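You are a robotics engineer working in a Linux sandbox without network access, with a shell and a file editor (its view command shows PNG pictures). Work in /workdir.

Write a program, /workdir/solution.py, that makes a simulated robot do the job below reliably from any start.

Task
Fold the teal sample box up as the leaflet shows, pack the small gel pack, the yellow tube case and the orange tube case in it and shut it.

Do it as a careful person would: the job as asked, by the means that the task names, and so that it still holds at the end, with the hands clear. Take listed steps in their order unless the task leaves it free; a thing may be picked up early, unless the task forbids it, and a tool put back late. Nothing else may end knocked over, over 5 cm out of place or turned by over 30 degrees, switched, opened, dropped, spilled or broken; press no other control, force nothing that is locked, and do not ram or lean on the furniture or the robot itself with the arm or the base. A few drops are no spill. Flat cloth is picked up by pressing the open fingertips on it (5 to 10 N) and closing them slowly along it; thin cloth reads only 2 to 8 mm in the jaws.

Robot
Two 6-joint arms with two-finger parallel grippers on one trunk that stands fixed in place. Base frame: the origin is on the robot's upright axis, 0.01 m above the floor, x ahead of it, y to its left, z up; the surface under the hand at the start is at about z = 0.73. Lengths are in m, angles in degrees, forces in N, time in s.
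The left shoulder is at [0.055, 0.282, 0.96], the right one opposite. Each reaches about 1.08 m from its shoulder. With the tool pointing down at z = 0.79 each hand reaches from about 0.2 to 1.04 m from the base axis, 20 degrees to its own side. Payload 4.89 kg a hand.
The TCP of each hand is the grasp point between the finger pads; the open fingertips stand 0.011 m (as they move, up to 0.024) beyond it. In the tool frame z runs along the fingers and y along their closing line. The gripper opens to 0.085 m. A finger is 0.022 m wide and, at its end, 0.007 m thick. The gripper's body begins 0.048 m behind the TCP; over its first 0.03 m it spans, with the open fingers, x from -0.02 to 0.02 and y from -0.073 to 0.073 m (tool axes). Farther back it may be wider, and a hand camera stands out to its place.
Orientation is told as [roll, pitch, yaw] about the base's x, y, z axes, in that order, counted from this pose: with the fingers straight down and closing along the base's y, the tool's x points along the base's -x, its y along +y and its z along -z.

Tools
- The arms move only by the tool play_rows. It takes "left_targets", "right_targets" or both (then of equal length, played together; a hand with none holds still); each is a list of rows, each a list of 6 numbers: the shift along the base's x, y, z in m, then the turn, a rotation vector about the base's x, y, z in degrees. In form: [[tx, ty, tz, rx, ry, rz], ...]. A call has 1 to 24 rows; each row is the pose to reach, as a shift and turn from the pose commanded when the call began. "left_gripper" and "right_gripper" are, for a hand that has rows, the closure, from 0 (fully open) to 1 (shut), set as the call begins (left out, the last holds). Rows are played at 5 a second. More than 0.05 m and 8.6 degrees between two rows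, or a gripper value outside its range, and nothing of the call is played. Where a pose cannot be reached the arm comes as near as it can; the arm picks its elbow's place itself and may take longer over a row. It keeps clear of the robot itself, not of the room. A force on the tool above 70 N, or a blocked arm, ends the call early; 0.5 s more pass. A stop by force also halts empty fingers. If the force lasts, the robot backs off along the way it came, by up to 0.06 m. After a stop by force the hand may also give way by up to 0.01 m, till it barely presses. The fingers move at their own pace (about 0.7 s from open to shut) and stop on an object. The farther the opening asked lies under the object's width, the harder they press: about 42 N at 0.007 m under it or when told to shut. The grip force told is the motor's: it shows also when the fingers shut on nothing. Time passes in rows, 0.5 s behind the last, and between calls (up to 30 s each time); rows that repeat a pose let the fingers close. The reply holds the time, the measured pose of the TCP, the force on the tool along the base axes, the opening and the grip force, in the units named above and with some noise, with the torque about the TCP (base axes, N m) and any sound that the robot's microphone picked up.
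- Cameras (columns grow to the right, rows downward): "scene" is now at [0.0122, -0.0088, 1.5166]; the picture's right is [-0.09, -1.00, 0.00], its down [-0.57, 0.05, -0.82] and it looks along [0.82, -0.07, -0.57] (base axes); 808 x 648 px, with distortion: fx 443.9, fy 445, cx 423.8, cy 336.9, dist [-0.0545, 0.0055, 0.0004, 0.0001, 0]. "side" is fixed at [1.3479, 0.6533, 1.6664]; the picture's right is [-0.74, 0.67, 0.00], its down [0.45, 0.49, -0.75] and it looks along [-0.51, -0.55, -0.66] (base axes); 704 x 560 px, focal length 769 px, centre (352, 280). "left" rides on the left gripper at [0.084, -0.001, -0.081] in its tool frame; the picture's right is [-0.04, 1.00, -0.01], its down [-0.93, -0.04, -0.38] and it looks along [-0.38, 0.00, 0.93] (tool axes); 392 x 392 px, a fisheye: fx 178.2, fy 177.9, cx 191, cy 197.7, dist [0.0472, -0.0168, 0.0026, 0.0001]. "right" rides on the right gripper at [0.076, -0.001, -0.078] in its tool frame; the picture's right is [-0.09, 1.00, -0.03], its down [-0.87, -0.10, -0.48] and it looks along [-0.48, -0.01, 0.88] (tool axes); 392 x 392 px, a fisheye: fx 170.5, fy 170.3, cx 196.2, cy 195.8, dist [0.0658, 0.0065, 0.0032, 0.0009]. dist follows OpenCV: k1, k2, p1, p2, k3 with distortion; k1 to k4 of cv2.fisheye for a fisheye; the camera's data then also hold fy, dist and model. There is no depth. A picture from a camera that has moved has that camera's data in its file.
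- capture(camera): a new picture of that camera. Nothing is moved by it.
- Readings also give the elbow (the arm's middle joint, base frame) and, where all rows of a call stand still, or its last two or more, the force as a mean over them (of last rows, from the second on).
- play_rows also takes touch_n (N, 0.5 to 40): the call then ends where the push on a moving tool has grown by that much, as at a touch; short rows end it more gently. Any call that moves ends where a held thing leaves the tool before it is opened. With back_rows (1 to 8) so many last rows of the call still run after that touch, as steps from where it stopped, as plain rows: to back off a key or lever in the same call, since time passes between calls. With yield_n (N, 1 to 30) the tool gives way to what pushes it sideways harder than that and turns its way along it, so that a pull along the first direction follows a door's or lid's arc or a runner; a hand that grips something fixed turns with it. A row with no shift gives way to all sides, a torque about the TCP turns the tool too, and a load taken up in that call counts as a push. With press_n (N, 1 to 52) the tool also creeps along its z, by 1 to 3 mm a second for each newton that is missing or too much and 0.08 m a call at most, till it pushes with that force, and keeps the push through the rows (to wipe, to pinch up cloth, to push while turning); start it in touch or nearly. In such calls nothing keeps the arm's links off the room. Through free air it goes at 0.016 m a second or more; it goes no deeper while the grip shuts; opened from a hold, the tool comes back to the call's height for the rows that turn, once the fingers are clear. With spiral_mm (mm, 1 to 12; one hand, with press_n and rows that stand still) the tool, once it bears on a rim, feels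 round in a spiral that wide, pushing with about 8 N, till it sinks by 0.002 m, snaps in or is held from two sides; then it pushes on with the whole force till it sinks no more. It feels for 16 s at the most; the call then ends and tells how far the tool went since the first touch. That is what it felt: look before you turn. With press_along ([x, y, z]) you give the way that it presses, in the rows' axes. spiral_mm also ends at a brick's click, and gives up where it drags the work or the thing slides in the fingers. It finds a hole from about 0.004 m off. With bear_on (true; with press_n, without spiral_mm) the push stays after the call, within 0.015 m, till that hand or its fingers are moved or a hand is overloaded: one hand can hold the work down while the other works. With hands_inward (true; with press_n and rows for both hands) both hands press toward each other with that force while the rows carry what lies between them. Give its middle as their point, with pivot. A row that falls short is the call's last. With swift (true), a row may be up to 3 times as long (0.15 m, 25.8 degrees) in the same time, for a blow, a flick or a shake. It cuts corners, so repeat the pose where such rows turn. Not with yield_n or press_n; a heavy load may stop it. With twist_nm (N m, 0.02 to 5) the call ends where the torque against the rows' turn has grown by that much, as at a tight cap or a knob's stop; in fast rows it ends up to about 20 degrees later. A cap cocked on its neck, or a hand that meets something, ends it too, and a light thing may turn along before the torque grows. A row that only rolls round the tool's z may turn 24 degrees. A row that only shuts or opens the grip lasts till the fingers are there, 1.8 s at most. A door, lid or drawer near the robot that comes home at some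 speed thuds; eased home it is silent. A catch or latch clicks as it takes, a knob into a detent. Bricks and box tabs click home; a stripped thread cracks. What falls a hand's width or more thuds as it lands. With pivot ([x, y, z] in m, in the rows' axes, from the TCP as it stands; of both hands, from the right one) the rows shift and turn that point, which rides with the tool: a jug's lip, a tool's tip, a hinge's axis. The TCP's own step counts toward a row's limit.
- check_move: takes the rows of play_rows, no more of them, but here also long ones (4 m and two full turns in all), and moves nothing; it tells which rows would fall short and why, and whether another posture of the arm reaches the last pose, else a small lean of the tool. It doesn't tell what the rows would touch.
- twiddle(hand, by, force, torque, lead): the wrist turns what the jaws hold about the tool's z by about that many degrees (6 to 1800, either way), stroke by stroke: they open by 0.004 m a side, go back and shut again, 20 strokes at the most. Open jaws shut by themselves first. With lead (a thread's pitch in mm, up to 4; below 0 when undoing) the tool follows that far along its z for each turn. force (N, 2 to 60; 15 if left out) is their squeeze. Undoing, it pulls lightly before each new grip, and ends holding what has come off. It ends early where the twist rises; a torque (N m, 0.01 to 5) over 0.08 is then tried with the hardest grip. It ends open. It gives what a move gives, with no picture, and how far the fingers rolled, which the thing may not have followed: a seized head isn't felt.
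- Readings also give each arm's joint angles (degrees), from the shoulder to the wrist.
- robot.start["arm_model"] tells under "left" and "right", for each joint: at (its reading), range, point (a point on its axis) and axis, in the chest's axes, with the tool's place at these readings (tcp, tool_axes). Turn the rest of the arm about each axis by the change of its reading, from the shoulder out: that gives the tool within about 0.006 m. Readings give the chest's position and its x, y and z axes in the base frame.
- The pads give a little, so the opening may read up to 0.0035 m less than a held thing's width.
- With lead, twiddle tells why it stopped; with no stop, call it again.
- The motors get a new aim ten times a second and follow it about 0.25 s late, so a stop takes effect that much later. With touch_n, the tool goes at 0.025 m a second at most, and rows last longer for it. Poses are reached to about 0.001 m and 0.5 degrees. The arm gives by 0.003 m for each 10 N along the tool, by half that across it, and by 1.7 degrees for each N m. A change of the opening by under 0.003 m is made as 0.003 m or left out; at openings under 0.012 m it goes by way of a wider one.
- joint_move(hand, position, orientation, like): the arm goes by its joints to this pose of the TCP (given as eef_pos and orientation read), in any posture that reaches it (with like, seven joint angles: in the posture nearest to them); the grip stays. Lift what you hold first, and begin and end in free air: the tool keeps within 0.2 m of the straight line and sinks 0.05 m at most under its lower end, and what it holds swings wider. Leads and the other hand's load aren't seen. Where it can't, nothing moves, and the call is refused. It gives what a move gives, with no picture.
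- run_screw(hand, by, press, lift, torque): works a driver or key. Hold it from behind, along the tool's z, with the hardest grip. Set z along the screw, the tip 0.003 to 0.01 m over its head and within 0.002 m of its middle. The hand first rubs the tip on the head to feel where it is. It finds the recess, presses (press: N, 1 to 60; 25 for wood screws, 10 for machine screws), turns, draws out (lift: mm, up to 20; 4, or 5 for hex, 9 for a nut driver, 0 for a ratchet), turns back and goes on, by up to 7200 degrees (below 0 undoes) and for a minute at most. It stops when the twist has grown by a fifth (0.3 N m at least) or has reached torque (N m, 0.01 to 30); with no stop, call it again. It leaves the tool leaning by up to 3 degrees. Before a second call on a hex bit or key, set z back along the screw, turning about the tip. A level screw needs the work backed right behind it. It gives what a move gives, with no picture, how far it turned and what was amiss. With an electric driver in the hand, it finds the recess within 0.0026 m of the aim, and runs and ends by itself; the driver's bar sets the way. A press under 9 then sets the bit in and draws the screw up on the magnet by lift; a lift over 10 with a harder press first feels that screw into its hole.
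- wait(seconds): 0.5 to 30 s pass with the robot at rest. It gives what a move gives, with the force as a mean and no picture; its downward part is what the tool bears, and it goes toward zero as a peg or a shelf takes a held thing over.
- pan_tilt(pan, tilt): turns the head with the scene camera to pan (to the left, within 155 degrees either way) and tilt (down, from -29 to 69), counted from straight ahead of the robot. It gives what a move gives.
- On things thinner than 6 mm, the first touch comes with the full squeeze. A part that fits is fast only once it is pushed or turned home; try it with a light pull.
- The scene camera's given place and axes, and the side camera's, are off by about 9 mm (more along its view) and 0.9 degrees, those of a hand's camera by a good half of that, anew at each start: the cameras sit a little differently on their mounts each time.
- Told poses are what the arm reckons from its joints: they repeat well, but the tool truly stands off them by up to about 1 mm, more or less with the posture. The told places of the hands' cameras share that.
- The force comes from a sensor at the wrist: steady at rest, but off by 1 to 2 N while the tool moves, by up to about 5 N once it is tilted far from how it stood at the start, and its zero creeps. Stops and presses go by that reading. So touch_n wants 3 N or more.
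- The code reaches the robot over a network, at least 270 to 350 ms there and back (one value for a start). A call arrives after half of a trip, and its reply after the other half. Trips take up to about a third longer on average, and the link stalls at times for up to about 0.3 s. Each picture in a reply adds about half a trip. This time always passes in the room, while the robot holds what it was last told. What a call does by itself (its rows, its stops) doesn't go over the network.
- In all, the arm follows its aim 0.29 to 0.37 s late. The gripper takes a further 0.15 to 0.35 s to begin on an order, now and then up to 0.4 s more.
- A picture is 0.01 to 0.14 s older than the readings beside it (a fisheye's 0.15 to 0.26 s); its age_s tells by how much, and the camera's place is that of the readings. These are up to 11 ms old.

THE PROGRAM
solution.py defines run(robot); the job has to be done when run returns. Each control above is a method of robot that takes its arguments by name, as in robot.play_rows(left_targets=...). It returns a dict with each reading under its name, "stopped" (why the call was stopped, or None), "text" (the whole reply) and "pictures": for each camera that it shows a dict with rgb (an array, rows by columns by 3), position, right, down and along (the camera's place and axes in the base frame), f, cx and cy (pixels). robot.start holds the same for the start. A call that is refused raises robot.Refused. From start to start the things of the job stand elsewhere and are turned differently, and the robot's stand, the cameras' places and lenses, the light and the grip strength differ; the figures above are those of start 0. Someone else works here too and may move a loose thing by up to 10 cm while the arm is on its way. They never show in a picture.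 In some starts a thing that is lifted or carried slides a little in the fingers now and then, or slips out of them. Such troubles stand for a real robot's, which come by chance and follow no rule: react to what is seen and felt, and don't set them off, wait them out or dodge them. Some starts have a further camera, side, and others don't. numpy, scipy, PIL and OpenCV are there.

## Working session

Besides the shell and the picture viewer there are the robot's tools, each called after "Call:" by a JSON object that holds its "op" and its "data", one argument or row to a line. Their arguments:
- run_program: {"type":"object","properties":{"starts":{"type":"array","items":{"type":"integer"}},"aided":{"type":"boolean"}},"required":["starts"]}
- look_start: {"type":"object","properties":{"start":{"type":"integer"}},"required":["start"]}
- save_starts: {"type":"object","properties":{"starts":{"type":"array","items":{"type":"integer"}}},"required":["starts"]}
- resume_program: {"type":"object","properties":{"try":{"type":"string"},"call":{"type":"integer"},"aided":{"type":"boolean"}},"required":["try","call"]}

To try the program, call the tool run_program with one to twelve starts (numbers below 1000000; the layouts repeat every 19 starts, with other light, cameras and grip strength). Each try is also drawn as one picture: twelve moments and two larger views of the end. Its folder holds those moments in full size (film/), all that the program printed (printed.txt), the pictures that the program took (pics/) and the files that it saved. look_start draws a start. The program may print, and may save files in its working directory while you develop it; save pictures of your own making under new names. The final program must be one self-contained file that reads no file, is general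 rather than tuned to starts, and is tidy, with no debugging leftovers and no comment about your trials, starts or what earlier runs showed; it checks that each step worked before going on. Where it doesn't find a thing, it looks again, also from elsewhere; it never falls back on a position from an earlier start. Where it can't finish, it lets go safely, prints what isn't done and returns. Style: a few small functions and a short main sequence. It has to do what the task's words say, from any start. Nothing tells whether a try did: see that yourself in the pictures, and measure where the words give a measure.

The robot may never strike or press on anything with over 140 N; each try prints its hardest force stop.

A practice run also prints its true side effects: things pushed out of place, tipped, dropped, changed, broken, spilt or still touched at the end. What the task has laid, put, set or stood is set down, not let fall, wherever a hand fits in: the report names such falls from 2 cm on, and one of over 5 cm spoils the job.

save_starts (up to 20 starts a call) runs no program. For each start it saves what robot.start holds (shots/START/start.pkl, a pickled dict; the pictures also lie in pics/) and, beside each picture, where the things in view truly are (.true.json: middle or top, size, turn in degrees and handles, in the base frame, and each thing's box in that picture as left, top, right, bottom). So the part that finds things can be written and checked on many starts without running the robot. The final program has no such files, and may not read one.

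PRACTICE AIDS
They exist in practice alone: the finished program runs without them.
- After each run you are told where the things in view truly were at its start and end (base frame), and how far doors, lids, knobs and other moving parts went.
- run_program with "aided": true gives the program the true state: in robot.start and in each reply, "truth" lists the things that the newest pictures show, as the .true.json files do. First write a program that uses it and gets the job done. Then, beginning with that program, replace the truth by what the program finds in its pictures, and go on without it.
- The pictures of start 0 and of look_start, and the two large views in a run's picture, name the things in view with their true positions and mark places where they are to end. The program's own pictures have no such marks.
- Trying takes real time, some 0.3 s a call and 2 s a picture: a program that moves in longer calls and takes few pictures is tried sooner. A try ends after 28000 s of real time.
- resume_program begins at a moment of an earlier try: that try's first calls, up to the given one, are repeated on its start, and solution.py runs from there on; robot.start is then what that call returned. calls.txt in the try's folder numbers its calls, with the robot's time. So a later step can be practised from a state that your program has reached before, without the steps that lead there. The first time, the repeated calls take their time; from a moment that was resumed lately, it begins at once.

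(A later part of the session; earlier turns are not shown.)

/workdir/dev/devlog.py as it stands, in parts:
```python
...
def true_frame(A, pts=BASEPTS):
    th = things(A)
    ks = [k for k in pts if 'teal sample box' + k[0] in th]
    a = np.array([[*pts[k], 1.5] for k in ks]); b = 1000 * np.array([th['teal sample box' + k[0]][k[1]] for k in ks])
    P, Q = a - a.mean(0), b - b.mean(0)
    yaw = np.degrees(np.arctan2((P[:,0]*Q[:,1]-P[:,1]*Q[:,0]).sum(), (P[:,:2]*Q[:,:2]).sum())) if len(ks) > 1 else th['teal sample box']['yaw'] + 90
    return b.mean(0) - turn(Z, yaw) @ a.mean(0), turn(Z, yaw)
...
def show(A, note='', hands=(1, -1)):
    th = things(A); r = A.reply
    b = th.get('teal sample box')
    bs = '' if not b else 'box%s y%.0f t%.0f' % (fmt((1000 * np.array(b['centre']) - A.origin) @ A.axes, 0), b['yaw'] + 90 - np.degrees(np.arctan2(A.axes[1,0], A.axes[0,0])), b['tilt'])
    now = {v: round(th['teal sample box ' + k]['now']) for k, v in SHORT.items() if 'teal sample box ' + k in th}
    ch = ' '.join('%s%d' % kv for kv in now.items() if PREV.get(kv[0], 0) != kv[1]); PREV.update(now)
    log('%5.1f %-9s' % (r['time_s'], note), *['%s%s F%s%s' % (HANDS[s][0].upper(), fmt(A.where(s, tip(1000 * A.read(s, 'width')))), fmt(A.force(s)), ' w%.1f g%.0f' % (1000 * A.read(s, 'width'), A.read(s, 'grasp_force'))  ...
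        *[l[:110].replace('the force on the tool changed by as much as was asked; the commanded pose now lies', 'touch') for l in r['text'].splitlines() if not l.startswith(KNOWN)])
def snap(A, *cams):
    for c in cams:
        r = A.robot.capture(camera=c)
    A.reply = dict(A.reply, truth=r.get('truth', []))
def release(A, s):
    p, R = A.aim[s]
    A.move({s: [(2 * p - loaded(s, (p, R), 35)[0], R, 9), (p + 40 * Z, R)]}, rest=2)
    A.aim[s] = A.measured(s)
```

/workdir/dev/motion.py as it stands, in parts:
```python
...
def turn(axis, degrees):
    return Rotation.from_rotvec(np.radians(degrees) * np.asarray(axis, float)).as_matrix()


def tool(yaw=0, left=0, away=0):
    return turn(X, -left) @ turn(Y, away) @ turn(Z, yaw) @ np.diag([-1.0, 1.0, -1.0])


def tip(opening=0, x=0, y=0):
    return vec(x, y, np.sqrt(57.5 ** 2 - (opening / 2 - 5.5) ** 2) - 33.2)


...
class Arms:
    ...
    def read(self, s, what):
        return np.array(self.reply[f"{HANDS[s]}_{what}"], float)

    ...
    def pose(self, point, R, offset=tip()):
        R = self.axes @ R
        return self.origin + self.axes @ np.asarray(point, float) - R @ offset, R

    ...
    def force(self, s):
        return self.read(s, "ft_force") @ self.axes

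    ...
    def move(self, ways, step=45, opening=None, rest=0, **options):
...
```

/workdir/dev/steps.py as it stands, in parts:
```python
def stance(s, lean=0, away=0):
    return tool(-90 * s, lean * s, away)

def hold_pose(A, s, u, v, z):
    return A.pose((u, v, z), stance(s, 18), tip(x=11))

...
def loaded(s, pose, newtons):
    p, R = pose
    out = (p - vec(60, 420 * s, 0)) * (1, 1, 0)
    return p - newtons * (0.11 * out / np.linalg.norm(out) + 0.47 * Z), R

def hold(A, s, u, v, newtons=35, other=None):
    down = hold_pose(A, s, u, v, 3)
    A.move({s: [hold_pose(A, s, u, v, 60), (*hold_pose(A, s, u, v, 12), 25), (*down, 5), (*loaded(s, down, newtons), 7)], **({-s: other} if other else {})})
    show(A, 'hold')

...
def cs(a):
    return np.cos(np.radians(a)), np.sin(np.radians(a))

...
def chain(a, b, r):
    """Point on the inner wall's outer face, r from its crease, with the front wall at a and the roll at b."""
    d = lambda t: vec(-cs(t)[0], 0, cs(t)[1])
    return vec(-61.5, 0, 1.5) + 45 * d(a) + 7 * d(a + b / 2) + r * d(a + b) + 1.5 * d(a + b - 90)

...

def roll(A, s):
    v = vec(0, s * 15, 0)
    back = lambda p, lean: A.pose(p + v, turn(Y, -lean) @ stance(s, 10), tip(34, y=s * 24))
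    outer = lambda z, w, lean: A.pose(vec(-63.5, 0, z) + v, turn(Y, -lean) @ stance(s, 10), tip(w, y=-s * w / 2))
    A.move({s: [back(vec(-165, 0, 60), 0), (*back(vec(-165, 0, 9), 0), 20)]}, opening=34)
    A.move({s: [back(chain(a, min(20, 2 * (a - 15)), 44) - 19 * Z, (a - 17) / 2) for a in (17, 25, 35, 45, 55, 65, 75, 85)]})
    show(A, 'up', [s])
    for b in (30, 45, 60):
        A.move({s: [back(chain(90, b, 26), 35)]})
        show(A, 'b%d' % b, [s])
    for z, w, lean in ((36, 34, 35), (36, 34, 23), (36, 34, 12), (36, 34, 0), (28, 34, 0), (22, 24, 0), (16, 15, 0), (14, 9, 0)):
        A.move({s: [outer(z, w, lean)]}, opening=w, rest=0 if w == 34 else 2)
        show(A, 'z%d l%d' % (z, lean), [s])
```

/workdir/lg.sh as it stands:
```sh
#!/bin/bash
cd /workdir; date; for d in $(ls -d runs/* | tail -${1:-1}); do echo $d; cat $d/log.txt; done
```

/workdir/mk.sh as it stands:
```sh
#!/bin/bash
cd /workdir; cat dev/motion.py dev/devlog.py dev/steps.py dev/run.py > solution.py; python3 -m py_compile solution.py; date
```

View /workdir/tmp/a.png

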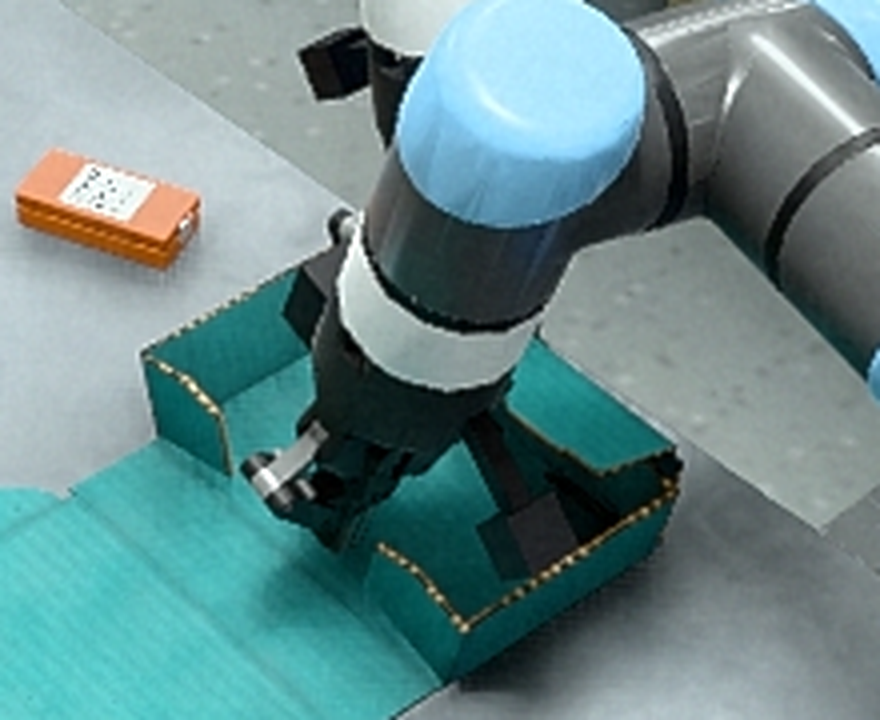

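```bash
cd /workdir; python3 - <<'EOF'
s=open('dev/steps.py').read()
s=s.replace('''def hold_pose(A, s, u, v, z):
    return A.pose((u, v, z), stance(s, 18), tip(x=11))''','''def hold_pose(A, s, u, v, z, away=0):
    return A.pose((u, v, z), turn(Y, away) @ stance(s, 18), tip(x=11, y=7.5 * s * np.sign(away)))''')
s=s.replace('''def hold(A, s, u, v, newtons=35, other=None):
    down = hold_pose(A, s, u, v, 3)
    A.move({s: [hold_pose(A, s, u, v, 60), (*hold_pose(A, s, u, v, 12), 25),''','''def hold(A, s, u, v, newtons=35, other=None, away=0):
    down = hold_pose(A, s, u, v, 3, away)
    A.move({s: [hold_pose(A, s, u, v, 60, away), (*hold_pose(A, s, u, v, 12, away), 25),''')
s=s.replace("show(A, 'b%d' % b, [s])","show(A, 'b%d' % b)").replace("show(A, 'z%d l%d' % (z, lean), [s])","show(A, 'z%d l%d' % (z, lean), [s])\n        if np.linalg.norm(A.force(s)) > 30: return")
open('dev/steps.py','w').write(s)
EOF
cat > dev/run.py <<'EOF'


def run(robot):
    A = Arms(robot)
    snap(A, 'scene')
    A.origin, A.axes = true_frame(A)
    release(A, 1)
    hold(A, 1, 42, 15, away=20)
    roll(A, -1)
    snap(A, 'scene', 'right', 'side')
    show(A)
EOF
./mk.sh
```

```text
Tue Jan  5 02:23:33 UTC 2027
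```

Call:
{"op": "resume_program", "data": {
  "try": "018_start0",
  "call": 41,
  "aided": true
}}

```text
start 0: the program ran to its end; ended at 141 s after 19 calls; force stops 0; side effects: sb box is still touched; sb box inner is still touched; picture: runs/020_start0/film.png
truly, at the start (base frame, m): teal sample box middle [0.756, 0.013, 0.732], turned -100.0 degrees; small gel pack middle [0.74, 0.238, 0.739]; teal sample box inside top [0.757, 0.012, 0.733], turned -100.0 degrees; yellow tube case middle [0.891, -0.203, 0.741], turned -7.0 degrees; orange tube case middle [0.666, -0.204, 0.741], turned -158.0 degrees; teal sample box left front ear middle [0.691, 0.14, 0.732], turned to -0.0 degrees (shut 90.0, open 0.0); teal sample box left side middle [0.776, 0.125, 0.732], turned to 0.0 degrees (shut 90.0, open 0.0); teal sample box wall top middle [0.647, 0.032, 0.732], turned to -0.0 degrees (shut 90.0, open 0.0); teal sample box inner wall middle [0.622, 0.037, 0.732], turned to 0.0 degrees (shut 90.0, open 0.0); teal sample box front wall middle [0.673, 0.028, 0.732], turned to -0.0 degrees (shut 90.0, open 0.0); teal sample box left back ear middle [0.858, 0.11, 0.732], turned to 0.0 degrees (shut 90.0, open 0.0); teal sample box back wall middle [0.838, -0.003, 0.732], turned to -0.0 degrees (shut 90.0, open 0.0); teal sample box right front ear middle [0.65, -0.084, 0.732], turned to -0.0 degrees (shut 90.0, open 0.0); teal sample box left lid wing middle [0.937, 0.085, 0.732], turned to 0.0 degrees (shut 90.0, open 0.0); teal sample box right side middle [0.735, -0.1, 0.732], turned to 0.0 degrees (shut 90.0, open 0.0); teal lab t-shirt middle [0.96, 0.484, 0.776], its own corners (two of the hem, then the upper outer ends)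 [[1.002, 0.582, 0.732], [0.984, 0.551, 0.732], [0.921, 0.582, 0.761], [0.934, 0.58, 0.734]], the middle of its top edge [0.938, 0.426, 0.809], 12% lying open
truly, at the end (base frame, m): teal sample box middle [0.687, 0.015, 0.732], turned -94.0 degrees; small gel pack middle [0.74, 0.238, 0.739]; teal sample box inside top [0.688, 0.015, 0.733], turned -94.0 degrees; yellow tube case middle [0.891, -0.203, 0.741], turned -7.0 degrees; orange tube case middle [0.666, -0.204, 0.741], turned -158.0 degrees; teal sample box wall top middle [0.629, 0.019, 0.777], turned to 78.2 degrees (shut 90.0, open 0.0); teal sample box inner wall middle [0.654, 0.017, 0.782], turned to 0.2 degrees (shut 90.0, open 0.0); teal sample box front wall middle [0.625, 0.019, 0.754], turned to 90.5 degrees (shut 90.0, open 0.0); teal sample box back wall middle [0.771, 0.01, 0.732], turned to 0.0 degrees (shut 90.0, open 0.0); teal sample box right front ear middle [0.624, -0.044, 0.755], turned to 90.0 degrees (shut 90.0, open 0.0); teal sample box left back ear middle [0.748, 0.078, 0.754], turned to 92.1 degrees (shut 90.0, open 0.0); teal sample box right back ear middle [0.741, -0.055, 0.754], turned to 89.4 degrees (shut 90.0, open 0.0); teal sample box left front ear middle [0.633, 0.082, 0.755], turned to 90.0 degrees (shut 90.0, open 0.0); teal sample box left side middle [0.693, 0.107, 0.754], turned to 89.6 degrees (shut 90.0, open 0.0); teal sample box right side middle [0.681, -0.076, 0.754], turned to 89.5 degrees (shut 90.0, open 0.0); teal sample box lid middle [0.85, 0.005, 0.732], turned to -0.0 degrees (shut 90.0, open 0.0)
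truly, parts that move: teal sample box left front ear turns from 90 (shut) to 0 (open) degrees: -0 at the start, -0 to 132.9 on the way, 90 at the end; teal sample box left side turns from 90 (shut) to 0 (open) degrees: 0 at the start, 0 to 89.6 on the way, 89.6 at the end; teal sample box wall top turns from 90 (shut) to 0 (open) degrees: -0 at the start, -0 to 85.9 on the way, 78.2 at the end; teal sample box inner wall turns from 90 (shut) to 0 (open) degrees: 0 at the start, 0 to 11.9 on the way, 0.2 at the end; teal sample box front wall turns from 90 (shut) to 0 (open) degrees: -0 at the start, -0 to 99.1 on the way, 90.5 at the end; teal sample box left back ear turns from 90 (shut) to 0 (open) degrees: 0 at the start, 0 to 92.1 on the way, 92.1 at the end; teal sample box back wall turns from 90 (shut) to 0 (open) degrees: -0 at the start, -0 to -0 on the way, 0 at the end; teal sample box right front ear turns from 90 (shut) to 0 (open) degrees: -0 at the start, -0 to 132.9 on the way, 90 at the end
```

```bash
cd /workdir; ./lg.sh
```

```text
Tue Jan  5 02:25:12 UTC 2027
runs/020_start0
116.2 hold      L(35.7 4.9 6.1) F(-0.6 -3.7 29.4) R(-173.2 -13.0 59.9) F(0.5 0.1 0.0) box(-1 0 1) y0 t0 LS74 RS74 LFE70 RFE71 LBE92 RBE89 FW17 WT2
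122.7 up        R(-75.7 -14.8 64.3) F(-3.1 1.0 0.1) w33.6 g0 box(-1 0 1) y0 t0 LFE90 RFE90 FW90 WT9 IW6
123.9 b30       L(35.8 5.2 6.0) F(-0.2 -3.0 28.9) R(-68.7 -14.7 63.7) F(-3.1 1.2 1.3) w34.0 g0 box(-1 0 1) y0 t0 LFE102 RFE102 FW93 WT10
125.1 b45       L(35.8 5.3 6.0) F(0.4 -2.9 28.5) R(-61.7 -14.5 61.0) F(-5.3 -0.7 3.3) w34.0 g0 box(-1 0 1) y0 t0 LFE112 RFE113 FW96 WT15 IW10
126.4 b60       L(35.9 5.3 6.0) F(0.2 -2.9 29.2) R(-56.2 -14.6 56.8) F(-3.4 -0.0 7.3) w34.3 g2 box(-1 0 1) y0 t0 LS72 RS72 LFE119 RFE119 FW97 WT24 IW12
127.6 z36 l35   R(-49.7 -14.6 50.1) F(-2.7 3.0 6.6) w34.3 g2 box(-1 0 1) y0 t0 LS71 RS71 FW98 WT43
129.1 z36 l23   R(-47.7 -14.5 49.8) F(-5.4 -0.7 13.5) w34.3 g3 box(-1 0 1) y0 t0 LS72 RS72 LFE127 RFE128 FW99 WT50
130.5 z36 l12   R(-44.0 -14.3 51.8) F(0.5 1.3 19.5) w35.5 g5 box(-1 0 1) y0 t0 LS74 RS73 LFE130 RFE131 WT54
132.7 z36 l0    R(-44.2 -14.1 44.8) F(-0.4 2.8 15.5) w36.4 g7 box(-1 0 1) y0 t0 LS81 RS81 LFE133 RFE133 FW95 WT70 IW10
133.9 z28 l0    R(-47.8 -14.2 35.1) F(-7.5 1.2 13.3) w37.9 g6 box(-1 0 1) y0 t0 LFE115 RFE115 FW93 WT66 IW7
135.5 z22 l0    R(-51.8 -14.0 31.8) F(-8.8 -0.3 18.1) w30.4 g24 box(0 0 1) y0 t0 LFE114 RFE114 IW8
137.2 z16 l0    R(-53.2 -13.8 31.1) F(0.5 2.4 27.1) w30.4 g24 box(0 0 1) y0 t0 LS83 RS83 LFE112 RFE112 FW91 WT74 IW2
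139.1 z14 l0    R(-54.1 -13.5 29.0) F(-2.2 -0.3 6.8) w30.4 g25 box(0 0 1) y0 t0 LS90 RS90 LFE90 RFE90 FW90 WT86 IW0 stopped in row 3 (right hand): the held thing left the tool; the commanded pose is now the measured one
139.1           L(36.2 5.5 6.5) F(-4.0 0.9 6.2) R(-54.1 -13.5 29.0) F(-2.2 -0.3 6.8) w30.4 g25 box(0 0 1) y0 t0 WT78 stopped in row 3 (right hand): the held thing left the tool; the commanded pose is now the measured one
```

```bash
cd /workdir
python3 - <<'EOF'
s=open('dev/steps.py').read()
a=s.index('def roll')
s=s[:a]+'''def finger(A, s, u, v, z, away, face, lean=10):
    """Pose of the shut fingers with the edge of their end that faces +u (face 1) or -u (face -1) at this place."""
    return A.pose((u, s * v, z), turn(Y, away) @ stance(s, lean), tip(y=s * face * 7.5))

def roll(A, s):
    at = lambda p: finger(A, s, p[0], 15, p[2], -8, 1)
    A.move({s: [at((-165, 0, 60)), (*at((-165, 0, 9)), 20)]})
    A.move({s: [at(chain(a, min(20, 2 * (a - 15)), 44) - 19 * Z) for a in (17, 25, 35, 45, 55, 65, 75, 85)]})
    show(A, 'up', [s])
    A.move({s: [at(chain(90, b, 26)) for b in (30, 45, 60, 70)]})
    show(A, 'b70', [s])
    A.move({s: [at((-38, 0, 56))]})
    show(A, 'back', [s])
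    A.move({s: [finger(A, s, -35, 15, 49, 3, 1)]})
    show(A, 'flat', [s])
    A.move({s: [(*finger(A, s, -16, 15, 46, 12, 1), 10)]})
    show(A, 'out', [s])
    A.move({-s: [(*hold_pose(A, -s, 42, -s * 15, 3, 20), 9), finger(A, -s, 25, 30, 70, 10, 1, 18), finger(A, -s, -75, 35, 70, -8, 1, 18),
                 finger(A, -s, -75, 20, 15, -8, 1, 18), (*finger(A, -s, -63, 12, 15, -8, 1, 18), 8)]})
    show(A, 'backed')
    for b, r in ((20, 25), (40, 28), (60, 30), (75, 32), (85, 33), (92, 33), (100, 33), (108, 34), (116, 36)):
        c, n = cs(b)
        A.move({s: [finger(A, s, -54.5 + r * c + 1.5 * n, 12, 46.5 - r * n + 1.5 * c, 15, -1, 18)]})
        show(A, 'iw%d' % b)
        if np.linalg.norm(A.force(s)) > 40: return
'''
open('dev/steps.py','w').write(s)
EOF
./mk.sh
```

```text
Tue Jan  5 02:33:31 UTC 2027
```

Call:
{"op": "resume_program", "data": {
  "try": "018_start0",
  "call": 41,
  "aided": true
}}

```text
start 0: the program ran to its end; ended at 137 s after 16 calls; force stops 1, the hardest at 80 N; side effects: sb box front is still touched; sb box roll is still touched; sb box inner is still touched; picture: runs/021_start0/film.png
truly, at the start (base frame, m): teal sample box middle [0.756, 0.013, 0.732], turned -100.0 degrees; small gel pack middle [0.74, 0.238, 0.739]; teal sample box inside top [0.757, 0.012, 0.733], turned -100.0 degrees; yellow tube case middle [0.891, -0.203, 0.741], turned -7.0 degrees; orange tube case middle [0.666, -0.204, 0.741], turned -158.0 degrees; teal sample box left front ear middle [0.691, 0.14, 0.732], turned to -0.0 degrees (shut 90.0, open 0.0); teal sample box left side middle [0.776, 0.125, 0.732], turned to 0.0 degrees (shut 90.0, open 0.0); teal sample box wall top middle [0.647, 0.032, 0.732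], turned to -0.0 degrees (shut 90.0, open 0.0); teal sample box inner wall middle [0.622, 0.037, 0.732], turned to 0.0 degrees (shut 90.0, open 0.0); teal sample box front wall middle [0.673, 0.028, 0.732], turned to -0.0 degrees (shut 90.0, open 0.0); teal sample box left back ear middle [0.858, 0.11, 0.732], turned to 0.0 degrees (shut 90.0, open 0.0); teal sample box back wall middle [0.838, -0.003, 0.732], turned to -0.0 degrees (shut 90.0, open 0.0); teal sample box right front ear middle [0.65, -0.084, 0.732], turned to -0.0 degrees (shut 90.0, open 0.0); teal sample box left lid wing middle [0.937, 0.085, 0.732], turned to 0.0 degrees (shut 90.0, open 0.0); teal sample box right side middle [0.735, -0.1, 0.732], turned to 0.0 degrees (shut 90.0, open 0.0); teal lab t-shirt middle [0.96, 0.484, 0.776], its own corners (two of the hem, then the upper outer ends) [[1.002, 0.582, 0.732], [0.984, 0.551, 0.732], [0.921, 0.582, 0.761], [0.934, 0.58, 0.734]], the middle of its top edge [0.938, 0.426, 0.809], 12% lying open
truly, at the end (base frame, m): teal sample box middle [0.706, 0.019, 0.732], turned -91.0 degrees; small gel pack middle [0.74, 0.238, 0.739]; teal sample box inside top [0.707, 0.019, 0.733], turned -91.0 degrees; yellow tube case middle [0.891, -0.203, 0.741], turned -7.0 degrees; orange tube case middle [0.666, -0.204, 0.741], turned -158.0 degrees; teal sample box wall top middle [0.641, 0.021, 0.778], turned to 71.1 degrees (shut 90.0, open 0.0); teal sample box inner wall middle [0.665, 0.02, 0.788], turned to 4.0 degrees (shut 90.0, open 0.0); teal sample box front wall middle [0.641, 0.021, 0.754], turned to 82.4 degrees (shut 90.0, open 0.0); teal sample box right front ear middle [0.645, -0.045, 0.757], turned to 88.4 degrees (shut 90.0,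 open 0.0); teal sample box left front ear middle [0.648, 0.086, 0.757], turned to 88.4 degrees (shut 90.0, open 0.0); teal sample box left side middle [0.708, 0.113, 0.754], turned to 83.9 degrees (shut 90.0, open 0.0); teal sample box right side middle [0.704, -0.075, 0.754], turned to 83.9 degrees (shut 90.0, open 0.0); teal sample box left back ear middle [0.764, 0.087, 0.757], turned to 91.9 degrees (shut 90.0, open 0.0); teal sample box right back ear middle [0.763, -0.051, 0.757], turned to 89.2 degrees (shut 90.0, open 0.0); teal sample box back wall middle [0.79, 0.017, 0.732], turned to -0.1 degrees (shut 90.0, open 0.0); teal sample box lid middle [0.869, 0.016, 0.732], turned to 0.0 degrees (shut 90.0, open 0.0)
truly, parts that move: teal sample box left front ear turns from 90 (shut) to 0 (open) degrees: -0 at the start, -0 to 123.1 on the way, 88.4 at the end; teal sample box left side turns from 90 (shut) to 0 (open) degrees: 0 at the start, 0 to 83.9 on the way, 83.9 at the end; teal sample box wall top turns from 90 (shut) to 0 (open) degrees: -0 at the start, -0 to 71.1 on the way, 71.1 at the end; teal sample box inner wall turns from 90 (shut) to 0 (open) degrees: 0 at the start, 0 to 12.4 on the way, 4 at the end; teal sample box front wall turns from 90 (shut) to 0 (open) degrees: -0 at the start, -0 to 97.4 on the way, 82.4 at the end; teal sample box left back ear turns from 90 (shut) to 0 (open) degrees: 0 at the start, 0 to 92.1 on the way, 91.9 at the end; teal sample box back wall turns from 90 (shut) to 0 (open) degrees: -0 at the start, -0.1 to 0.1 on the way, -0.1 at the end; teal sample box right front ear turns from 90 (shut) to 0 (open) degrees: -0 at the start, -0 to 125.5 on the way, 88.4 at the end
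```

```bash
cd /workdir; ./lg.sh
```

```text
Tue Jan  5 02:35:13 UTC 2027
runs/021_start0
116.2 hold      L(36.0 4.7 6.1) F(-0.4 -3.6 29.4) R(-173.2 -13.0 59.9) F(0.7 0.1 0.1) box(-1 0 1) y0 t0 LS74 RS74 LFE70 RFE71 LBE92 RBE89 FW17 WT2
122.7 up        R(-63.3 -14.9 76.4) F(-3.0 -0.2 0.0) box(-1 0 1) y0 t0 LFE92 RFE92 FW90 WT10 IW6
124.5 b70       R(-40.1 -14.1 65.2) F(-2.3 -0.8 6.5) box(0 0 1) y0 t0 LS73 RS73 LFE113 RFE113 FW96 WT35 IW12
125.8 back      R(-44.5 -14.2 60.0) F(-0.7 1.5 8.8) box(0 0 1) y0 t0 LFE111 RFE111 WT41 IW11
127.2 flat      R(-41.8 -14.0 56.8) F(-3.8 -0.6 13.7) box(0 0 1) y0 t0 LS74 RS74 LFE118 RFE119 FW97 WT50
128.8 out       R(-31.1 -13.5 56.9) F(-26.3 -1.3 24.0) box(2 1 1) y1 t0 LS76 LFE123 RFE126 WT55
131.1 backed    L(-29.1 32.8 71.4) F(-1.8 -1.4 2.8) R(-53.0 -18.7 55.6) F(-4.8 -2.2 2.9) box(5 3 1) y3 t0 LS83 RS82 LFE88 RFE89 FW80 WT69 IW6 stops so far: 1, the hardest at 80 N stopped in row 8 (left hand): the force on the tool passed its limit at 80 N (the readings are from after the 
132.6 iw20      L(-15.2 34.7 68.8) F(-0.5 0.2 1.6) R(-46.1 -9.4 50.7) F(-2.2 -0.5 9.2) box(19 6 1) y3 t0 RS83 LFE95 RFE95 FW88 WT61 stops so far: 1, the hardest at 80 N
133.8 iw40      L(-15.2 34.4 68.6) F(0.2 -0.3 0.6) R(-45.8 -9.3 49.9) F(-1.9 -1.1 27.4) box(19 6 1) y3 t0 LFE96 RFE96 FW89 WT62 IW4 stops so far: 1, the hardest at 80 N
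135.0 iw60      L(-15.5 34.3 69.0) F(-0.1 -0.2 0.5) R(-50.7 -9.6 48.9) F(-4.6 -4.4 43.7) box(19 6 1) y3 t0 LS84 RS84 LFE88 RFE88 FW82 WT71 stops so far: 1, the hardest at 80 N
135.0           L(-15.5 34.3 69.0) F(-0.1 -0.2 0.5) R(-50.7 -9.6 48.9) F(-4.6 -4.4 43.7) box(19 6 1) y3 t0  stops so far: 1, the hardest at 80 N
```

```bash
cd /workdir; python3 - <<'EOF'
s=open('dev/steps.py').read()
a=s.index('def roll')
s=s[:a]+'''def side_pose(A, s, v, z):
    return A.pose((15, s * v, z), tool(-179 * s))

def grip_side(A, s):
    R = tool(180)
    A.move({s: [side_pose(A, s, 60, 80), A.pose((15, s * 97, 65), R), (*A.pose((15, s * 97, 8), R), 25)]}, opening=40)
    A.move({s: [(*A.pose((15, s * 91.5, 6), R), 3)]}, opening=0, rest=3)
    show(A, 'gripped', [s])

def roll(A, s):
    at = lambda p: finger(A, s, p[0], 0, p[2], -8, 1)
    A.move({s: [at((-165, 0, 60)), (*at((-165, 0, 9)), 20)]})
    A.move({s: [at(chain(a, min(20, 2 * (a - 15)), 44) - 19 * Z) for a in (17, 25, 35, 45, 55, 65, 75, 85)]})
    show(A, 'up')
    for b in (35, 55, 75, 90):
        A.move({s: [at(chain(90, b, 26))]})
        show(A, 'b%d' % b, [s])
    for b, r, away in ((0, 22, 0), (15, 24, 5), (30, 26, 10), (45, 28, 15), (60, 30, 15), (75, 32, 15), (85, 33, 15), (92, 33, 15), (100, 33, 15)):
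        c, n = cs(b)
        A.move({s: [finger(A, s, -54.5 + r * c + 1.5 * n, 0, 46.5 - r * n + 1.5 * c, away, -1)]})
        show(A, 'iw%d' % b, [s])
        if np.linalg.norm(A.force(s)) > 25: return
'''
open('dev/steps.py','w').write(s)
EOF
cat > dev/run.py <<'EOF'


def run(robot):
    A = Arms(robot)
    snap(A, 'scene')
    A.origin, A.axes = true_frame(A)
    release(A, 1)
    grip_side(A, 1)
    roll(A, -1)
    snap(A, 'scene', 'right', 'side')
    show(A)
EOF
./mk.sh
```

```text
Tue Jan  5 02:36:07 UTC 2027
```

Call:
{"op": "resume_program", "data": {
  "try": "018_start0",
  "call": 41,
  "aided": true
}}

```text
start 0: the program ran to its end; ended at 145 s after 22 calls; force stops 0; side effects: sb box left side is still touched; picture: runs/022_start0/film.png
truly, at the start (base frame, m): teal sample box middle [0.756, 0.013, 0.732], turned -100.0 degrees; small gel pack middle [0.74, 0.238, 0.739]; teal sample box inside top [0.757, 0.012, 0.733], turned -100.0 degrees; yellow tube case middle [0.891, -0.203, 0.741], turned -7.0 degrees; orange tube case middle [0.666, -0.204, 0.741], turned -158.0 degrees; teal sample box left front ear middle [0.691, 0.14, 0.732], turned to -0.0 degrees (shut 90.0, open 0.0); teal sample box left side middle [0.776, 0.125, 0.732], turned to 0.0 degrees (shut 90.0, open 0.0); teal sample box wall top middle [0.647, 0.032, 0.732], turned to -0.0 degrees (shut 90.0, open 0.0); teal sample box inner wall middle [0.622, 0.037, 0.732], turned to 0.0 degrees (shut 90.0, open 0.0); teal sample box front wall middle [0.673, 0.028, 0.732], turned to -0.0 degrees (shut 90.0, open 0.0); teal sample box left back ear middle [0.858, 0.11, 0.732], turned to 0.0 degrees (shut 90.0, open 0.0); teal sample box back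 wall middle [0.838, -0.003, 0.732], turned to -0.0 degrees (shut 90.0, open 0.0); teal sample box right front ear middle [0.65, -0.084, 0.732], turned to -0.0 degrees (shut 90.0, open 0.0); teal sample box left lid wing middle [0.937, 0.085, 0.732], turned to 0.0 degrees (shut 90.0, open 0.0); teal sample box right side middle [0.735, -0.1, 0.732], turned to 0.0 degrees (shut 90.0, open 0.0); teal lab t-shirt middle [0.96, 0.484, 0.776], its own corners (two of the hem, then the upper outer ends) [[1.002, 0.582, 0.732], [0.984, 0.551, 0.732], [0.921, 0.582, 0.761], [0.934, 0.58, 0.734]], the middle of its top edge [0.938, 0.426, 0.809], 12% lying open
truly, at the end (base frame, m): teal sample box middle [0.686, 0.014, 0.732], turned -94.0 degrees; small gel pack middle [0.74, 0.238, 0.739]; teal sample box inside top [0.687, 0.014, 0.733], turned -94.0 degrees; yellow tube case middle [0.891, -0.203, 0.741], turned -7.0 degrees; orange tube case middle [0.666, -0.204, 0.741], turned -158.0 degrees; teal sample box left side middle [0.692, 0.106, 0.755], turned to 89.6 degrees (shut 90.0, open 0.0); teal sample box left back ear middle [0.748, 0.076, 0.755], turned to 92.1 degrees (shut 90.0, open 0.0); teal sample box front wall middle [0.602, 0.021, 0.735], turned to 8.2 degrees (shut 90.0, open 0.0); teal sample box wall top middle [0.576, 0.023, 0.739], turned to 4.9 degrees (shut 90.0, open 0.0); teal sample box right front ear middle [0.613, -0.052, 0.761], turned to 71.1 degrees (shut 90.0, open 0.0); teal sample box left front ear middle [0.623, 0.084, 0.755], turned to 71.2 degrees (shut 90.0, open 0.0); teal sample box inner wall middle [0.552, 0.024, 0.744], turned to -1.4 degrees (shut 90.0, open 0.0); teal sample box right side middle [0.678, -0.083, 0.754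], turned to 74.4 degrees (shut 90.0, open 0.0); teal sample box back wall middle [0.77, 0.008, 0.732], turned to -0.1 degrees (shut 90.0, open 0.0); teal sample box right back ear middle [0.739, -0.063, 0.76], turned to 89.3 degrees (shut 90.0, open 0.0); teal sample box left lid wing middle [0.859, 0.105, 0.732], turned to 0.0 degrees (shut 90.0, open 0.0)
truly, parts that move: teal sample box left front ear turns from 90 (shut) to 0 (open) degrees: -0 at the start, -0 to 71.2 on the way, 71.2 at the end; teal sample box left side turns from 90 (shut) to 0 (open) degrees: 0 at the start, 0 to 89.6 on the way, 89.6 at the end; teal sample box wall top turns from 90 (shut) to 0 (open) degrees: -0 at the start, -0 to 4.9 on the way, 4.9 at the end; teal sample box inner wall turns from 90 (shut) to 0 (open) degrees: 0 at the start, -1.4 to 0.4 on the way, -1.4 at the end; teal sample box front wall turns from 90 (shut) to 0 (open) degrees: -0 at the start, -0 to 17.1 on the way, 8.2 at the end; teal sample box left back ear turns from 90 (shut) to 0 (open) degrees: 0 at the start, 0 to 92.1 on the way, 92.1 at the end; teal sample box back wall turns from 90 (shut) to 0 (open) degrees: -0 at the start, -0.1 to -0 on the way, -0.1 at the end; teal sample box right front ear turns from 90 (shut) to 0 (open) degrees: -0 at the start, -0 to 71.2 on the way, 71.1 at the end
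```

```bash
cd /workdir; ./lg.sh
```

```text
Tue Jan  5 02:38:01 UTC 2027
runs/022_start0
119.3 gripped   L(15.5 91.6 6.4) F(-0.6 0.6 1.6) w2.9 g36 box(-1 0 1) y0 t0 LS89 LFE70 RFE71 LBE92 RBE89 FW8 WT2
126.7 up        L(15.4 91.2 6.6) F(-0.1 0.1 1.0) w2.9 g36 R(-62.2 -0.1 76.9) F(-0.2 0.6 0.1) box(-1 -1 1) y0 t0 LS90 RS74 WT5 IW-1
128.0 b35       R(-53.3 -0.3 75.1) F(-1.4 0.4 0.2) box(-1 -1 1) y0 t0 
129.2 b55       R(-45.6 0.1 68.7) F(-1.6 0.9 0.7) box(-1 -1 1) y0 t0 
130.5 b75       R(-40.2 -0.4 59.8) F(-1.0 0.6 0.5) box(-1 -1 1) y0 t0 
131.8 b90       R(-38.3 -0.4 52.9) F(-0.5 0.7 0.6) box(-1 -1 1) y0 t0 
133.0 iw0       R(-25.4 -0.1 48.3) F(-0.5 0.5 0.1) box(-1 -1 1) y0 t0 
134.3 iw15      R(-23.6 0.2 41.7) F(-0.7 0.3 -0.4) box(-1 -1 1) y0 t0 LFE71
135.6 iw30      R(-23.9 0.2 34.5) F(-0.2 -0.1 0.4) box(-1 -1 1) y0 t0 
136.8 iw45      R(-26.6 0.3 26.9) F(0.6 0.2 -0.8) box(-1 -1 1) y0 t0 
138.0 iw60      R(-30.7 -0.4 20.2) F(0.1 -0.7 0.2) box(-1 -1 1) y0 t0 
139.2 iw75      R(-37.3 0.2 15.1) F(-0.1 -0.6 -0.3) box(-1 -1 1) y0 t0 
140.4 iw85      R(-43.0 -0.3 12.6) F(0.0 -0.2 -0.7) box(-1 -1 1) y0 t0 
141.8 iw92      R(-47.0 -0.6 11.6) F(0.3 -0.5 -0.1) box(-1 -1 1) y0 t0 
143.0 iw100     R(-51.7 0.1 12.6) F(-0.3 -0.8 -0.8) box(-1 -1 1) y0 t0 
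143.0           L(15.4 91.3 6.6) F(-0.1 0.3 0.6) w2.9 g37 R(-51.7 0.1 12.6) F(-0.3 -0.8 -0.8) box(-1 -1 1) y0 t0 
```

```bash
cd /workdir; python3 - <<'EOF'
s=open('dev/steps.py').read()
s=s.replace("""    show(A, 'up')
    for b in (35""","""    show(A, 'up')
    A.move({s: [at(chain(a, 10, 44) - 19 * Z) for a in (70, 55, 42)]})
    show(A, 'rest', [s])
    release(A, -s)
    grip_side(A, -s)
    A.move({s: [at(chain(a, 15, 44) - 19 * Z) for a in (55, 70, 85)]})
    show(A, 'up')
    for b in (35""")
open('dev/steps.py','w').write(s)
EOF
cat > dev/run.py <<'EOF'


def run(robot):
    A = Arms(robot)
    snap(A, 'scene')
    A.origin, A.axes = true_frame(A)
    roll(A, -1)
    snap(A, 'scene', 'right', 'side')
    show(A)
EOF
./mk.sh
```

```text
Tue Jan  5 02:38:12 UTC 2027
```

Call:
{"op": "resume_program", "data": {
  "try": "018_start0",
  "call": 41,
  "aided": true
}}

```text
start 0: the program ran to its end; ended at 147 s after 24 calls; force stops 0; side effects: sb box left side is still touched; sb box inner is still touched; picture: runs/023_start0/film.png
truly, at the start (base frame, m): teal sample box middle [0.756, 0.013, 0.732], turned -100.0 degrees; small gel pack middle [0.74, 0.238, 0.739]; teal sample box inside top [0.757, 0.012, 0.733], turned -100.0 degrees; yellow tube case middle [0.891, -0.203, 0.741], turned -7.0 degrees; orange tube case middle [0.666, -0.204, 0.741], turned -158.0 degrees; teal sample box left front ear middle [0.691, 0.14, 0.732], turned to -0.0 degrees (shut 90.0, open 0.0); teal sample box left side middle [0.776, 0.125, 0.732], turned to 0.0 degrees (shut 90.0, open 0.0); teal sample box wall top middle [0.647, 0.032, 0.732], turned to -0.0 degrees (shut 90.0, open 0.0); teal sample box inner wall middle [0.622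, 0.037, 0.732], turned to 0.0 degrees (shut 90.0, open 0.0); teal sample box front wall middle [0.673, 0.028, 0.732], turned to -0.0 degrees (shut 90.0, open 0.0); teal sample box left back ear middle [0.858, 0.11, 0.732], turned to 0.0 degrees (shut 90.0, open 0.0); teal sample box back wall middle [0.838, -0.003, 0.732], turned to -0.0 degrees (shut 90.0, open 0.0); teal sample box right front ear middle [0.65, -0.084, 0.732], turned to -0.0 degrees (shut 90.0, open 0.0); teal sample box left lid wing middle [0.937, 0.085, 0.732], turned to 0.0 degrees (shut 90.0, open 0.0); teal sample box right side middle [0.735, -0.1, 0.732], turned to 0.0 degrees (shut 90.0, open 0.0); teal lab t-shirt middle [0.96, 0.484, 0.776], its own corners (two of the hem, then the upper outer ends) [[1.002, 0.582, 0.732], [0.984, 0.551, 0.732], [0.921, 0.582, 0.761], [0.934, 0.58, 0.734]], the middle of its top edge [0.938, 0.426, 0.809], 12% lying open
truly, at the end (base frame, m): teal sample box middle [0.679, 0.014, 0.732], turned -97.0 degrees; small gel pack middle [0.74, 0.238, 0.739]; teal sample box inside top [0.681, 0.014, 0.733], turned -97.0 degrees; yellow tube case middle [0.891, -0.203, 0.741], turned -7.0 degrees; orange tube case middle [0.666, -0.204, 0.741], turned -158.0 degrees; teal sample box left side middle [0.69, 0.105, 0.754], turned to 89.9 degrees (shut 90.0, open 0.0); teal sample box inner wall middle [0.632, 0.02, 0.756], turned to 61.0 degrees (shut 90.0, open 0.0); teal sample box wall top middle [0.62, 0.022, 0.776], turned to 97.3 degrees (shut 90.0, open 0.0); teal sample box front wall middle [0.617, 0.022, 0.754], turned to 88.6 degrees (shut 90.0, open 0.0); teal sample box left back ear middle [0.744, 0.073, 0.754], turned to 92.0 degrees (shut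 90.0, open 0.0); teal sample box right front ear middle [0.613, -0.041, 0.754], turned to 89.5 degrees (shut 90.0, open 0.0); teal sample box left front ear middle [0.629, 0.084, 0.754], turned to 89.5 degrees (shut 90.0, open 0.0); teal sample box right side middle [0.668, -0.076, 0.754], turned to 90.5 degrees (shut 90.0, open 0.0); teal sample box right back ear middle [0.729, -0.058, 0.754], turned to 89.3 degrees (shut 90.0, open 0.0); teal sample box back wall middle [0.763, 0.004, 0.732], turned to -0.0 degrees (shut 90.0, open 0.0); teal sample box left lid wing middle [0.857, 0.096, 0.732], turned to 0.1 degrees (shut 90.0, open 0.0)
truly, parts that move: teal sample box left front ear turns from 90 (shut) to 0 (open) degrees: -0 at the start, -0 to 91.4 on the way, 89.5 at the end; teal sample box left side turns from 90 (shut) to 0 (open) degrees: 0 at the start, 0 to 90 on the way, 89.9 at the end; teal sample box wall top turns from 90 (shut) to 0 (open) degrees: -0 at the start, -0 to 98.6 on the way, 97.3 at the end; teal sample box inner wall turns from 90 (shut) to 0 (open) degrees: 0 at the start, 0 to 61 on the way, 61 at the end; teal sample box front wall turns from 90 (shut) to 0 (open) degrees: -0 at the start, -0 to 90.7 on the way, 88.6 at the end; teal sample box left back ear turns from 90 (shut) to 0 (open) degrees: 0 at the start, 0 to 92.1 on the way, 92 at the end; teal sample box back wall turns from 90 (shut) to 0 (open) degrees: -0 at the start, -0.1 to 0.2 on the way, -0 at the end; teal sample box right front ear turns from 90 (shut) to 0 (open) degrees: -0 at the start, -0 to 100.9 on the way, 89.5 at the end
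```

```bash
cd /workdir; ./lg.sh
```

```text
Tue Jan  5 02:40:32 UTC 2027
runs/023_start0
117.7 up        L(39.8 3.1 5.5) F(3.0 -2.4 28.2) R(-63.0 0.4 76.1) F(-3.1 0.9 -0.5) box(0 0 1) y0 t0 LS74 RS74 LFE91 RFE91 LBE92 RBE89 FW90 WT10 IW6
119.3 rest      R(-135.4 0.4 50.7) F(-0.7 0.6 0.1) box(0 0 1) y0 t0 LFE72 RFE72 FW45 WT4 IW2
127.4 gripped   L(15.6 91.8 6.3) F(-0.1 1.0 0.3) w2.9 g36 box(2 1 1) y0 t0 LS90 LFE86 RFE71 FW44
129.1 up        L(15.9 91.7 6.4) F(0.7 -0.4 2.6) w2.9 g37 R(-66.7 0.6 76.2) F(-3.4 1.3 0.1) box(3 -0 1) y0 t0 LFE90 RFE89 FW89 WT6 IW3
130.3 b35       R(-53.6 0.2 74.4) F(-5.6 -1.2 -0.2) box(4 1 1) y1 t0 RFE93 FW91 WT14 IW9
131.5 b55       R(-45.8 0.3 69.7) F(-5.2 -0.2 4.2) box(4 1 1) y1 t0 RS76 RFE96 WT26 IW13
132.8 b75       R(-38.8 0.4 63.3) F(-3.4 1.0 6.5) box(4 1 1) y1 t0 RS78 RFE100 WT45
134.0 b90       R(-36.2 0.3 56.1) F(-2.4 0.6 7.3) box(3 -0 1) y1 t0 RS84 RFE101 WT64 IW12
135.2 iw0       R(-24.5 0.3 49.9) F(-2.4 0.8 4.5) box(3 -0 1) y0 t0 RS88 RFE98 WT81 IW10
136.4 iw15      R(-23.0 0.7 43.6) F(-2.0 -0.0 4.2) box(3 -0 1) y0 t0 RS90 RFE94 WT92 IW9
137.7 iw30      R(-22.5 0.7 37.1) F(-1.6 -0.2 6.2) box(2 1 1) y0 t0 RFE93 WT98 IW14
138.9 iw45      R(-24.7 0.7 29.1) F(-0.2 0.7 6.0) box(2 1 1) y0 t0 RFE91 WT99 IW28
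140.2 iw60      R(-28.2 0.5 23.1) F(1.5 0.6 5.9) box(1 0 1) y0 t0 RFE90 WT98 IW41
141.6 iw75      R(-34.1 0.6 17.8) F(4.3 0.3 5.5) box(0 0 1) y-1 t0 FW90 IW55
142.8 iw85      R(-37.2 0.8 17.1) F(9.3 0.2 8.5) box(-2 0 1) y-1 t0 IW58
144.0 iw92      R(-40.4 0.6 17.1) F(11.1 0.2 9.1) box(-4 -1 1) y-2 t0 FW89 IW61
145.2 iw100     R(-43.7 1.3 17.2) F(15.2 2.1 8.2) box(-7 -1 1) y-3 t0 WT97
145.2           L(11.0 90.0 6.0) F(-13.2 -3.5 6.5) w3.6 g37 R(-43.7 1.3 17.2) F(15.2 2.1 8.2) box(-8 -1 1) y-3 t0 
```

```bash
cd /workdir; grep -n "141.6" runs/023_start0/calls.txt; cat > dev/run.py <<'EOF'


def run(robot):
    A = Arms(robot)
    snap(A, 'scene')
    A.origin, A.axes = true_frame(A)
    s = -1
    for u, z in ((-43, 20.5), (-46, 21), (-49, 21.5), (-51, 22), (-53, 22), (-55, 22), (-57, 22), (-60, 22), (-63, 22), (-45, 22), (-30, 30)):
        A.move({s: [finger(A, s, u, 0, z, 15, -1)]})
        show(A, 'u%d' % u, [s])
    snap(A, 'scene', 'right', 'side')
    show(A)
EOF
./mk.sh
```

```text
59:59 141.6 s play_rows
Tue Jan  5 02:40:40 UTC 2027
```

Call:
{"op": "resume_program", "data": {
  "try": "023_start0",
  "call": 59,
  "aided": true
}}

```text
start 0: the program ran to its end; ended at 158 s after 15 calls; force stops 0; side effects: sb box inner is still touched; sb box left side is still touched; picture: runs/024_start0/film.png
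truly, at the start (base frame, m): teal sample box middle [0.756, 0.013, 0.732], turned -100.0 degrees; small gel pack middle [0.74, 0.238, 0.739]; teal sample box inside top [0.757, 0.012, 0.733], turned -100.0 degrees; yellow tube case middle [0.891, -0.203, 0.741], turned -7.0 degrees; orange tube case middle [0.666, -0.204, 0.741], turned -158.0 degrees; teal sample box left front ear middle [0.691, 0.14, 0.732], turned to -0.0 degrees (shut 90.0, open 0.0); teal sample box left side middle [0.776, 0.125, 0.732], turned to 0.0 degrees (shut 90.0, open 0.0); teal sample box wall top middle [0.647, 0.032, 0.732], turned to -0.0 degrees (shut 90.0, open 0.0); teal sample box inner wall middle [0.622, 0.037, 0.732], turned to 0.0 degrees (shut 90.0, open 0.0); teal sample box front wall middle [0.673, 0.028, 0.732], turned to -0.0 degrees (shut 90.0, open 0.0); teal sample box left back ear middle [0.858, 0.11, 0.732], turned to 0.0 degrees (shut 90.0, open 0.0); teal sample box back wall middle [0.838, -0.003, 0.732], turned to -0.0 degrees (shut 90.0, open 0.0); teal sample box right front ear middle [0.65, -0.084, 0.732], turned to -0.0 degrees (shut 90.0, open 0.0); teal sample box left lid wing middle [0.937, 0.085, 0.732], turned to 0.0 degrees (shut 90.0, open 0.0); teal sample box right side middle [0.735, -0.1, 0.732], turned to 0.0 degrees (shut 90.0, open 0.0); teal lab t-shirt middle [0.96, 0.484, 0.776], its own corners (two of the hem, then the upper outer ends) [[1.002, 0.582, 0.732], [0.984, 0.551, 0.732], [0.921, 0.582, 0.761], [0.934, 0.58, 0.734]], the middle of its top edge [0.938, 0.426, 0.809], 12% lying open
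truly, at the end (base frame, m): teal sample box middle [0.687, 0.015, 0.732], turned -95.0 degrees; small gel pack middle [0.74, 0.238, 0.739]; teal sample box inside top [0.689, 0.015, 0.733], turned -95.0 degrees; yellow tube case middle [0.891, -0.203, 0.741], turned -7.0 degrees; orange tube case middle [0.666, -0.204, 0.741], turned -158.0 degrees; teal sample box left side middle [0.695, 0.106, 0.755], turned to 89.9 degrees (shut 90.0, open 0.0); teal sample box inner wall middle [0.646, 0.019, 0.762], turned to 49.1 degrees (shut 90.0, open 0.0); teal sample box wall top middle [0.627, 0.02, 0.777], turned to 87.4 degrees (shut 90.0, open 0.0); teal sample box front wall middle [0.625, 0.02, 0.754], turned to 86.8 degrees (shut 90.0, open 0.0); teal sample box left back ear middle [0.75, 0.076, 0.754], turned to 92.0 degrees (shut 90.0, open 0.0); teal sample box right front ear middle [0.624, -0.043, 0.754], turned to 89.4 degrees (shut 90.0, open 0.0); teal sample box left front ear middle [0.634, 0.083, 0.754], turned to 89.4 degrees (shut 90.0, open 0.0); teal sample box right side middle [0.68, -0.076, 0.755], turned to 90.1 degrees (shut 90.0, open 0.0); teal sample box right back ear middle [0.74, -0.056, 0.754], turned to 89.3 degrees (shut 90.0, open 0.0); teal sample box back wall middle [0.771, 0.008, 0.732], turned to -0.1 degrees (shut 90.0, open 0.0); teal sample box left lid wing middle [0.861, 0.104, 0.732], turned to 0.1 degrees (shut 90.0, open 0.0)
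truly, parts that move: teal sample box left front ear turns from 90 (shut) to 0 (open) degrees: -0 at the start, -0 to 91.4 on the way, 89.4 at the end; teal sample box left side turns from 90 (shut) to 0 (open) degrees: 0 at the start, 0 to 90 on the way, 89.9 at the end; teal sample box wall top turns from 90 (shut) to 0 (open) degrees: -0 at the start, -0 to 98.6 on the way, 87.4 at the end; teal sample box inner wall turns from 90 (shut) to 0 (open) degrees: 0 at the start, 0 to 62.1 on the way, 49.1 at the end; teal sample box front wall turns from 90 (shut) to 0 (open) degrees: -0 at the start, -0 to 90.7 on the way, 86.8 at the end; teal sample box left back ear turns from 90 (shut) to 0 (open) degrees: 0 at the start, 0 to 92.1 on the way, 92 at the end; teal sample box back wall turns from 90 (shut) to 0 (open) degrees: -0 at the start, -0.1 to 0.2 on the way, -0.1 at the end; teal sample box right front ear turns from 90 (shut) to 0 (open) degrees: -0 at the start, -0 to 100.9 on the way, 89.4 at the end
```

```bash
cd /workdir; ./lg.sh
```

```text
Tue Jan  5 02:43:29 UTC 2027
runs/024_start0
143.4 u-43      R(-35.7 0.2 17.5) F(4.5 -0.6 3.8) box(-1 0 1) y-0 t0 LS90 RS90 LFE90 RFE90 LBE92 RBE89 FW90 WT98 IW56
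144.6 u-46      R(-38.6 0.1 17.3) F(6.3 1.8 0.8) box(-3 -0 1) y-1 t0 FW89 WT97 IW61
145.9 u-49      R(-40.8 -0.3 17.3) F(9.1 2.7 -0.9) box(-4 -1 1) y-1 t0 
147.2 u-51      R(-42.5 -0.2 18.1) F(11.2 2.6 -1.0) box(-6 -0 1) y-2 t0 IW62
148.5 u-53      R(-43.5 0.5 18.1) F(12.2 1.6 0.2) box(-7 -0 1) y-2 t0 
149.8 u-55      R(-44.9 0.5 18.5) F(13.8 2.7 -0.4) box(-8 -0 1) y-3 t0 
151.0 u-57      R(-46.7 0.1 18.9) F(14.6 4.6 0.0) box(-10 -1 1) y-4 t0 
152.2 u-60      R(-49.1 0.7 19.1) F(16.4 4.8 0.6) box(-12 -1 1) y-5 t0 
153.4 u-63      R(-51.7 1.0 19.6) F(16.9 5.0 0.3) box(-14 -1 1) y-6 t0 
154.6 u-45      R(-39.0 -0.7 18.9) F(2.4 -1.6 3.1) box(-3 1 1) y-1 t0 FW88 WT96 IW59
155.8 u-30      R(-26.2 0.2 24.4) F(0.0 -0.4 0.7) box(0 0 1) y-0 t0 LFE89 RFE89 FW87 WT88 IW49
155.8           L(14.1 92.1 6.1) F(-1.8 1.7 0.1) w3.2 g37 R(-26.2 0.2 24.4) F(0.0 -0.4 0.7) box(0 0 1) y-0 t0 WT87
```

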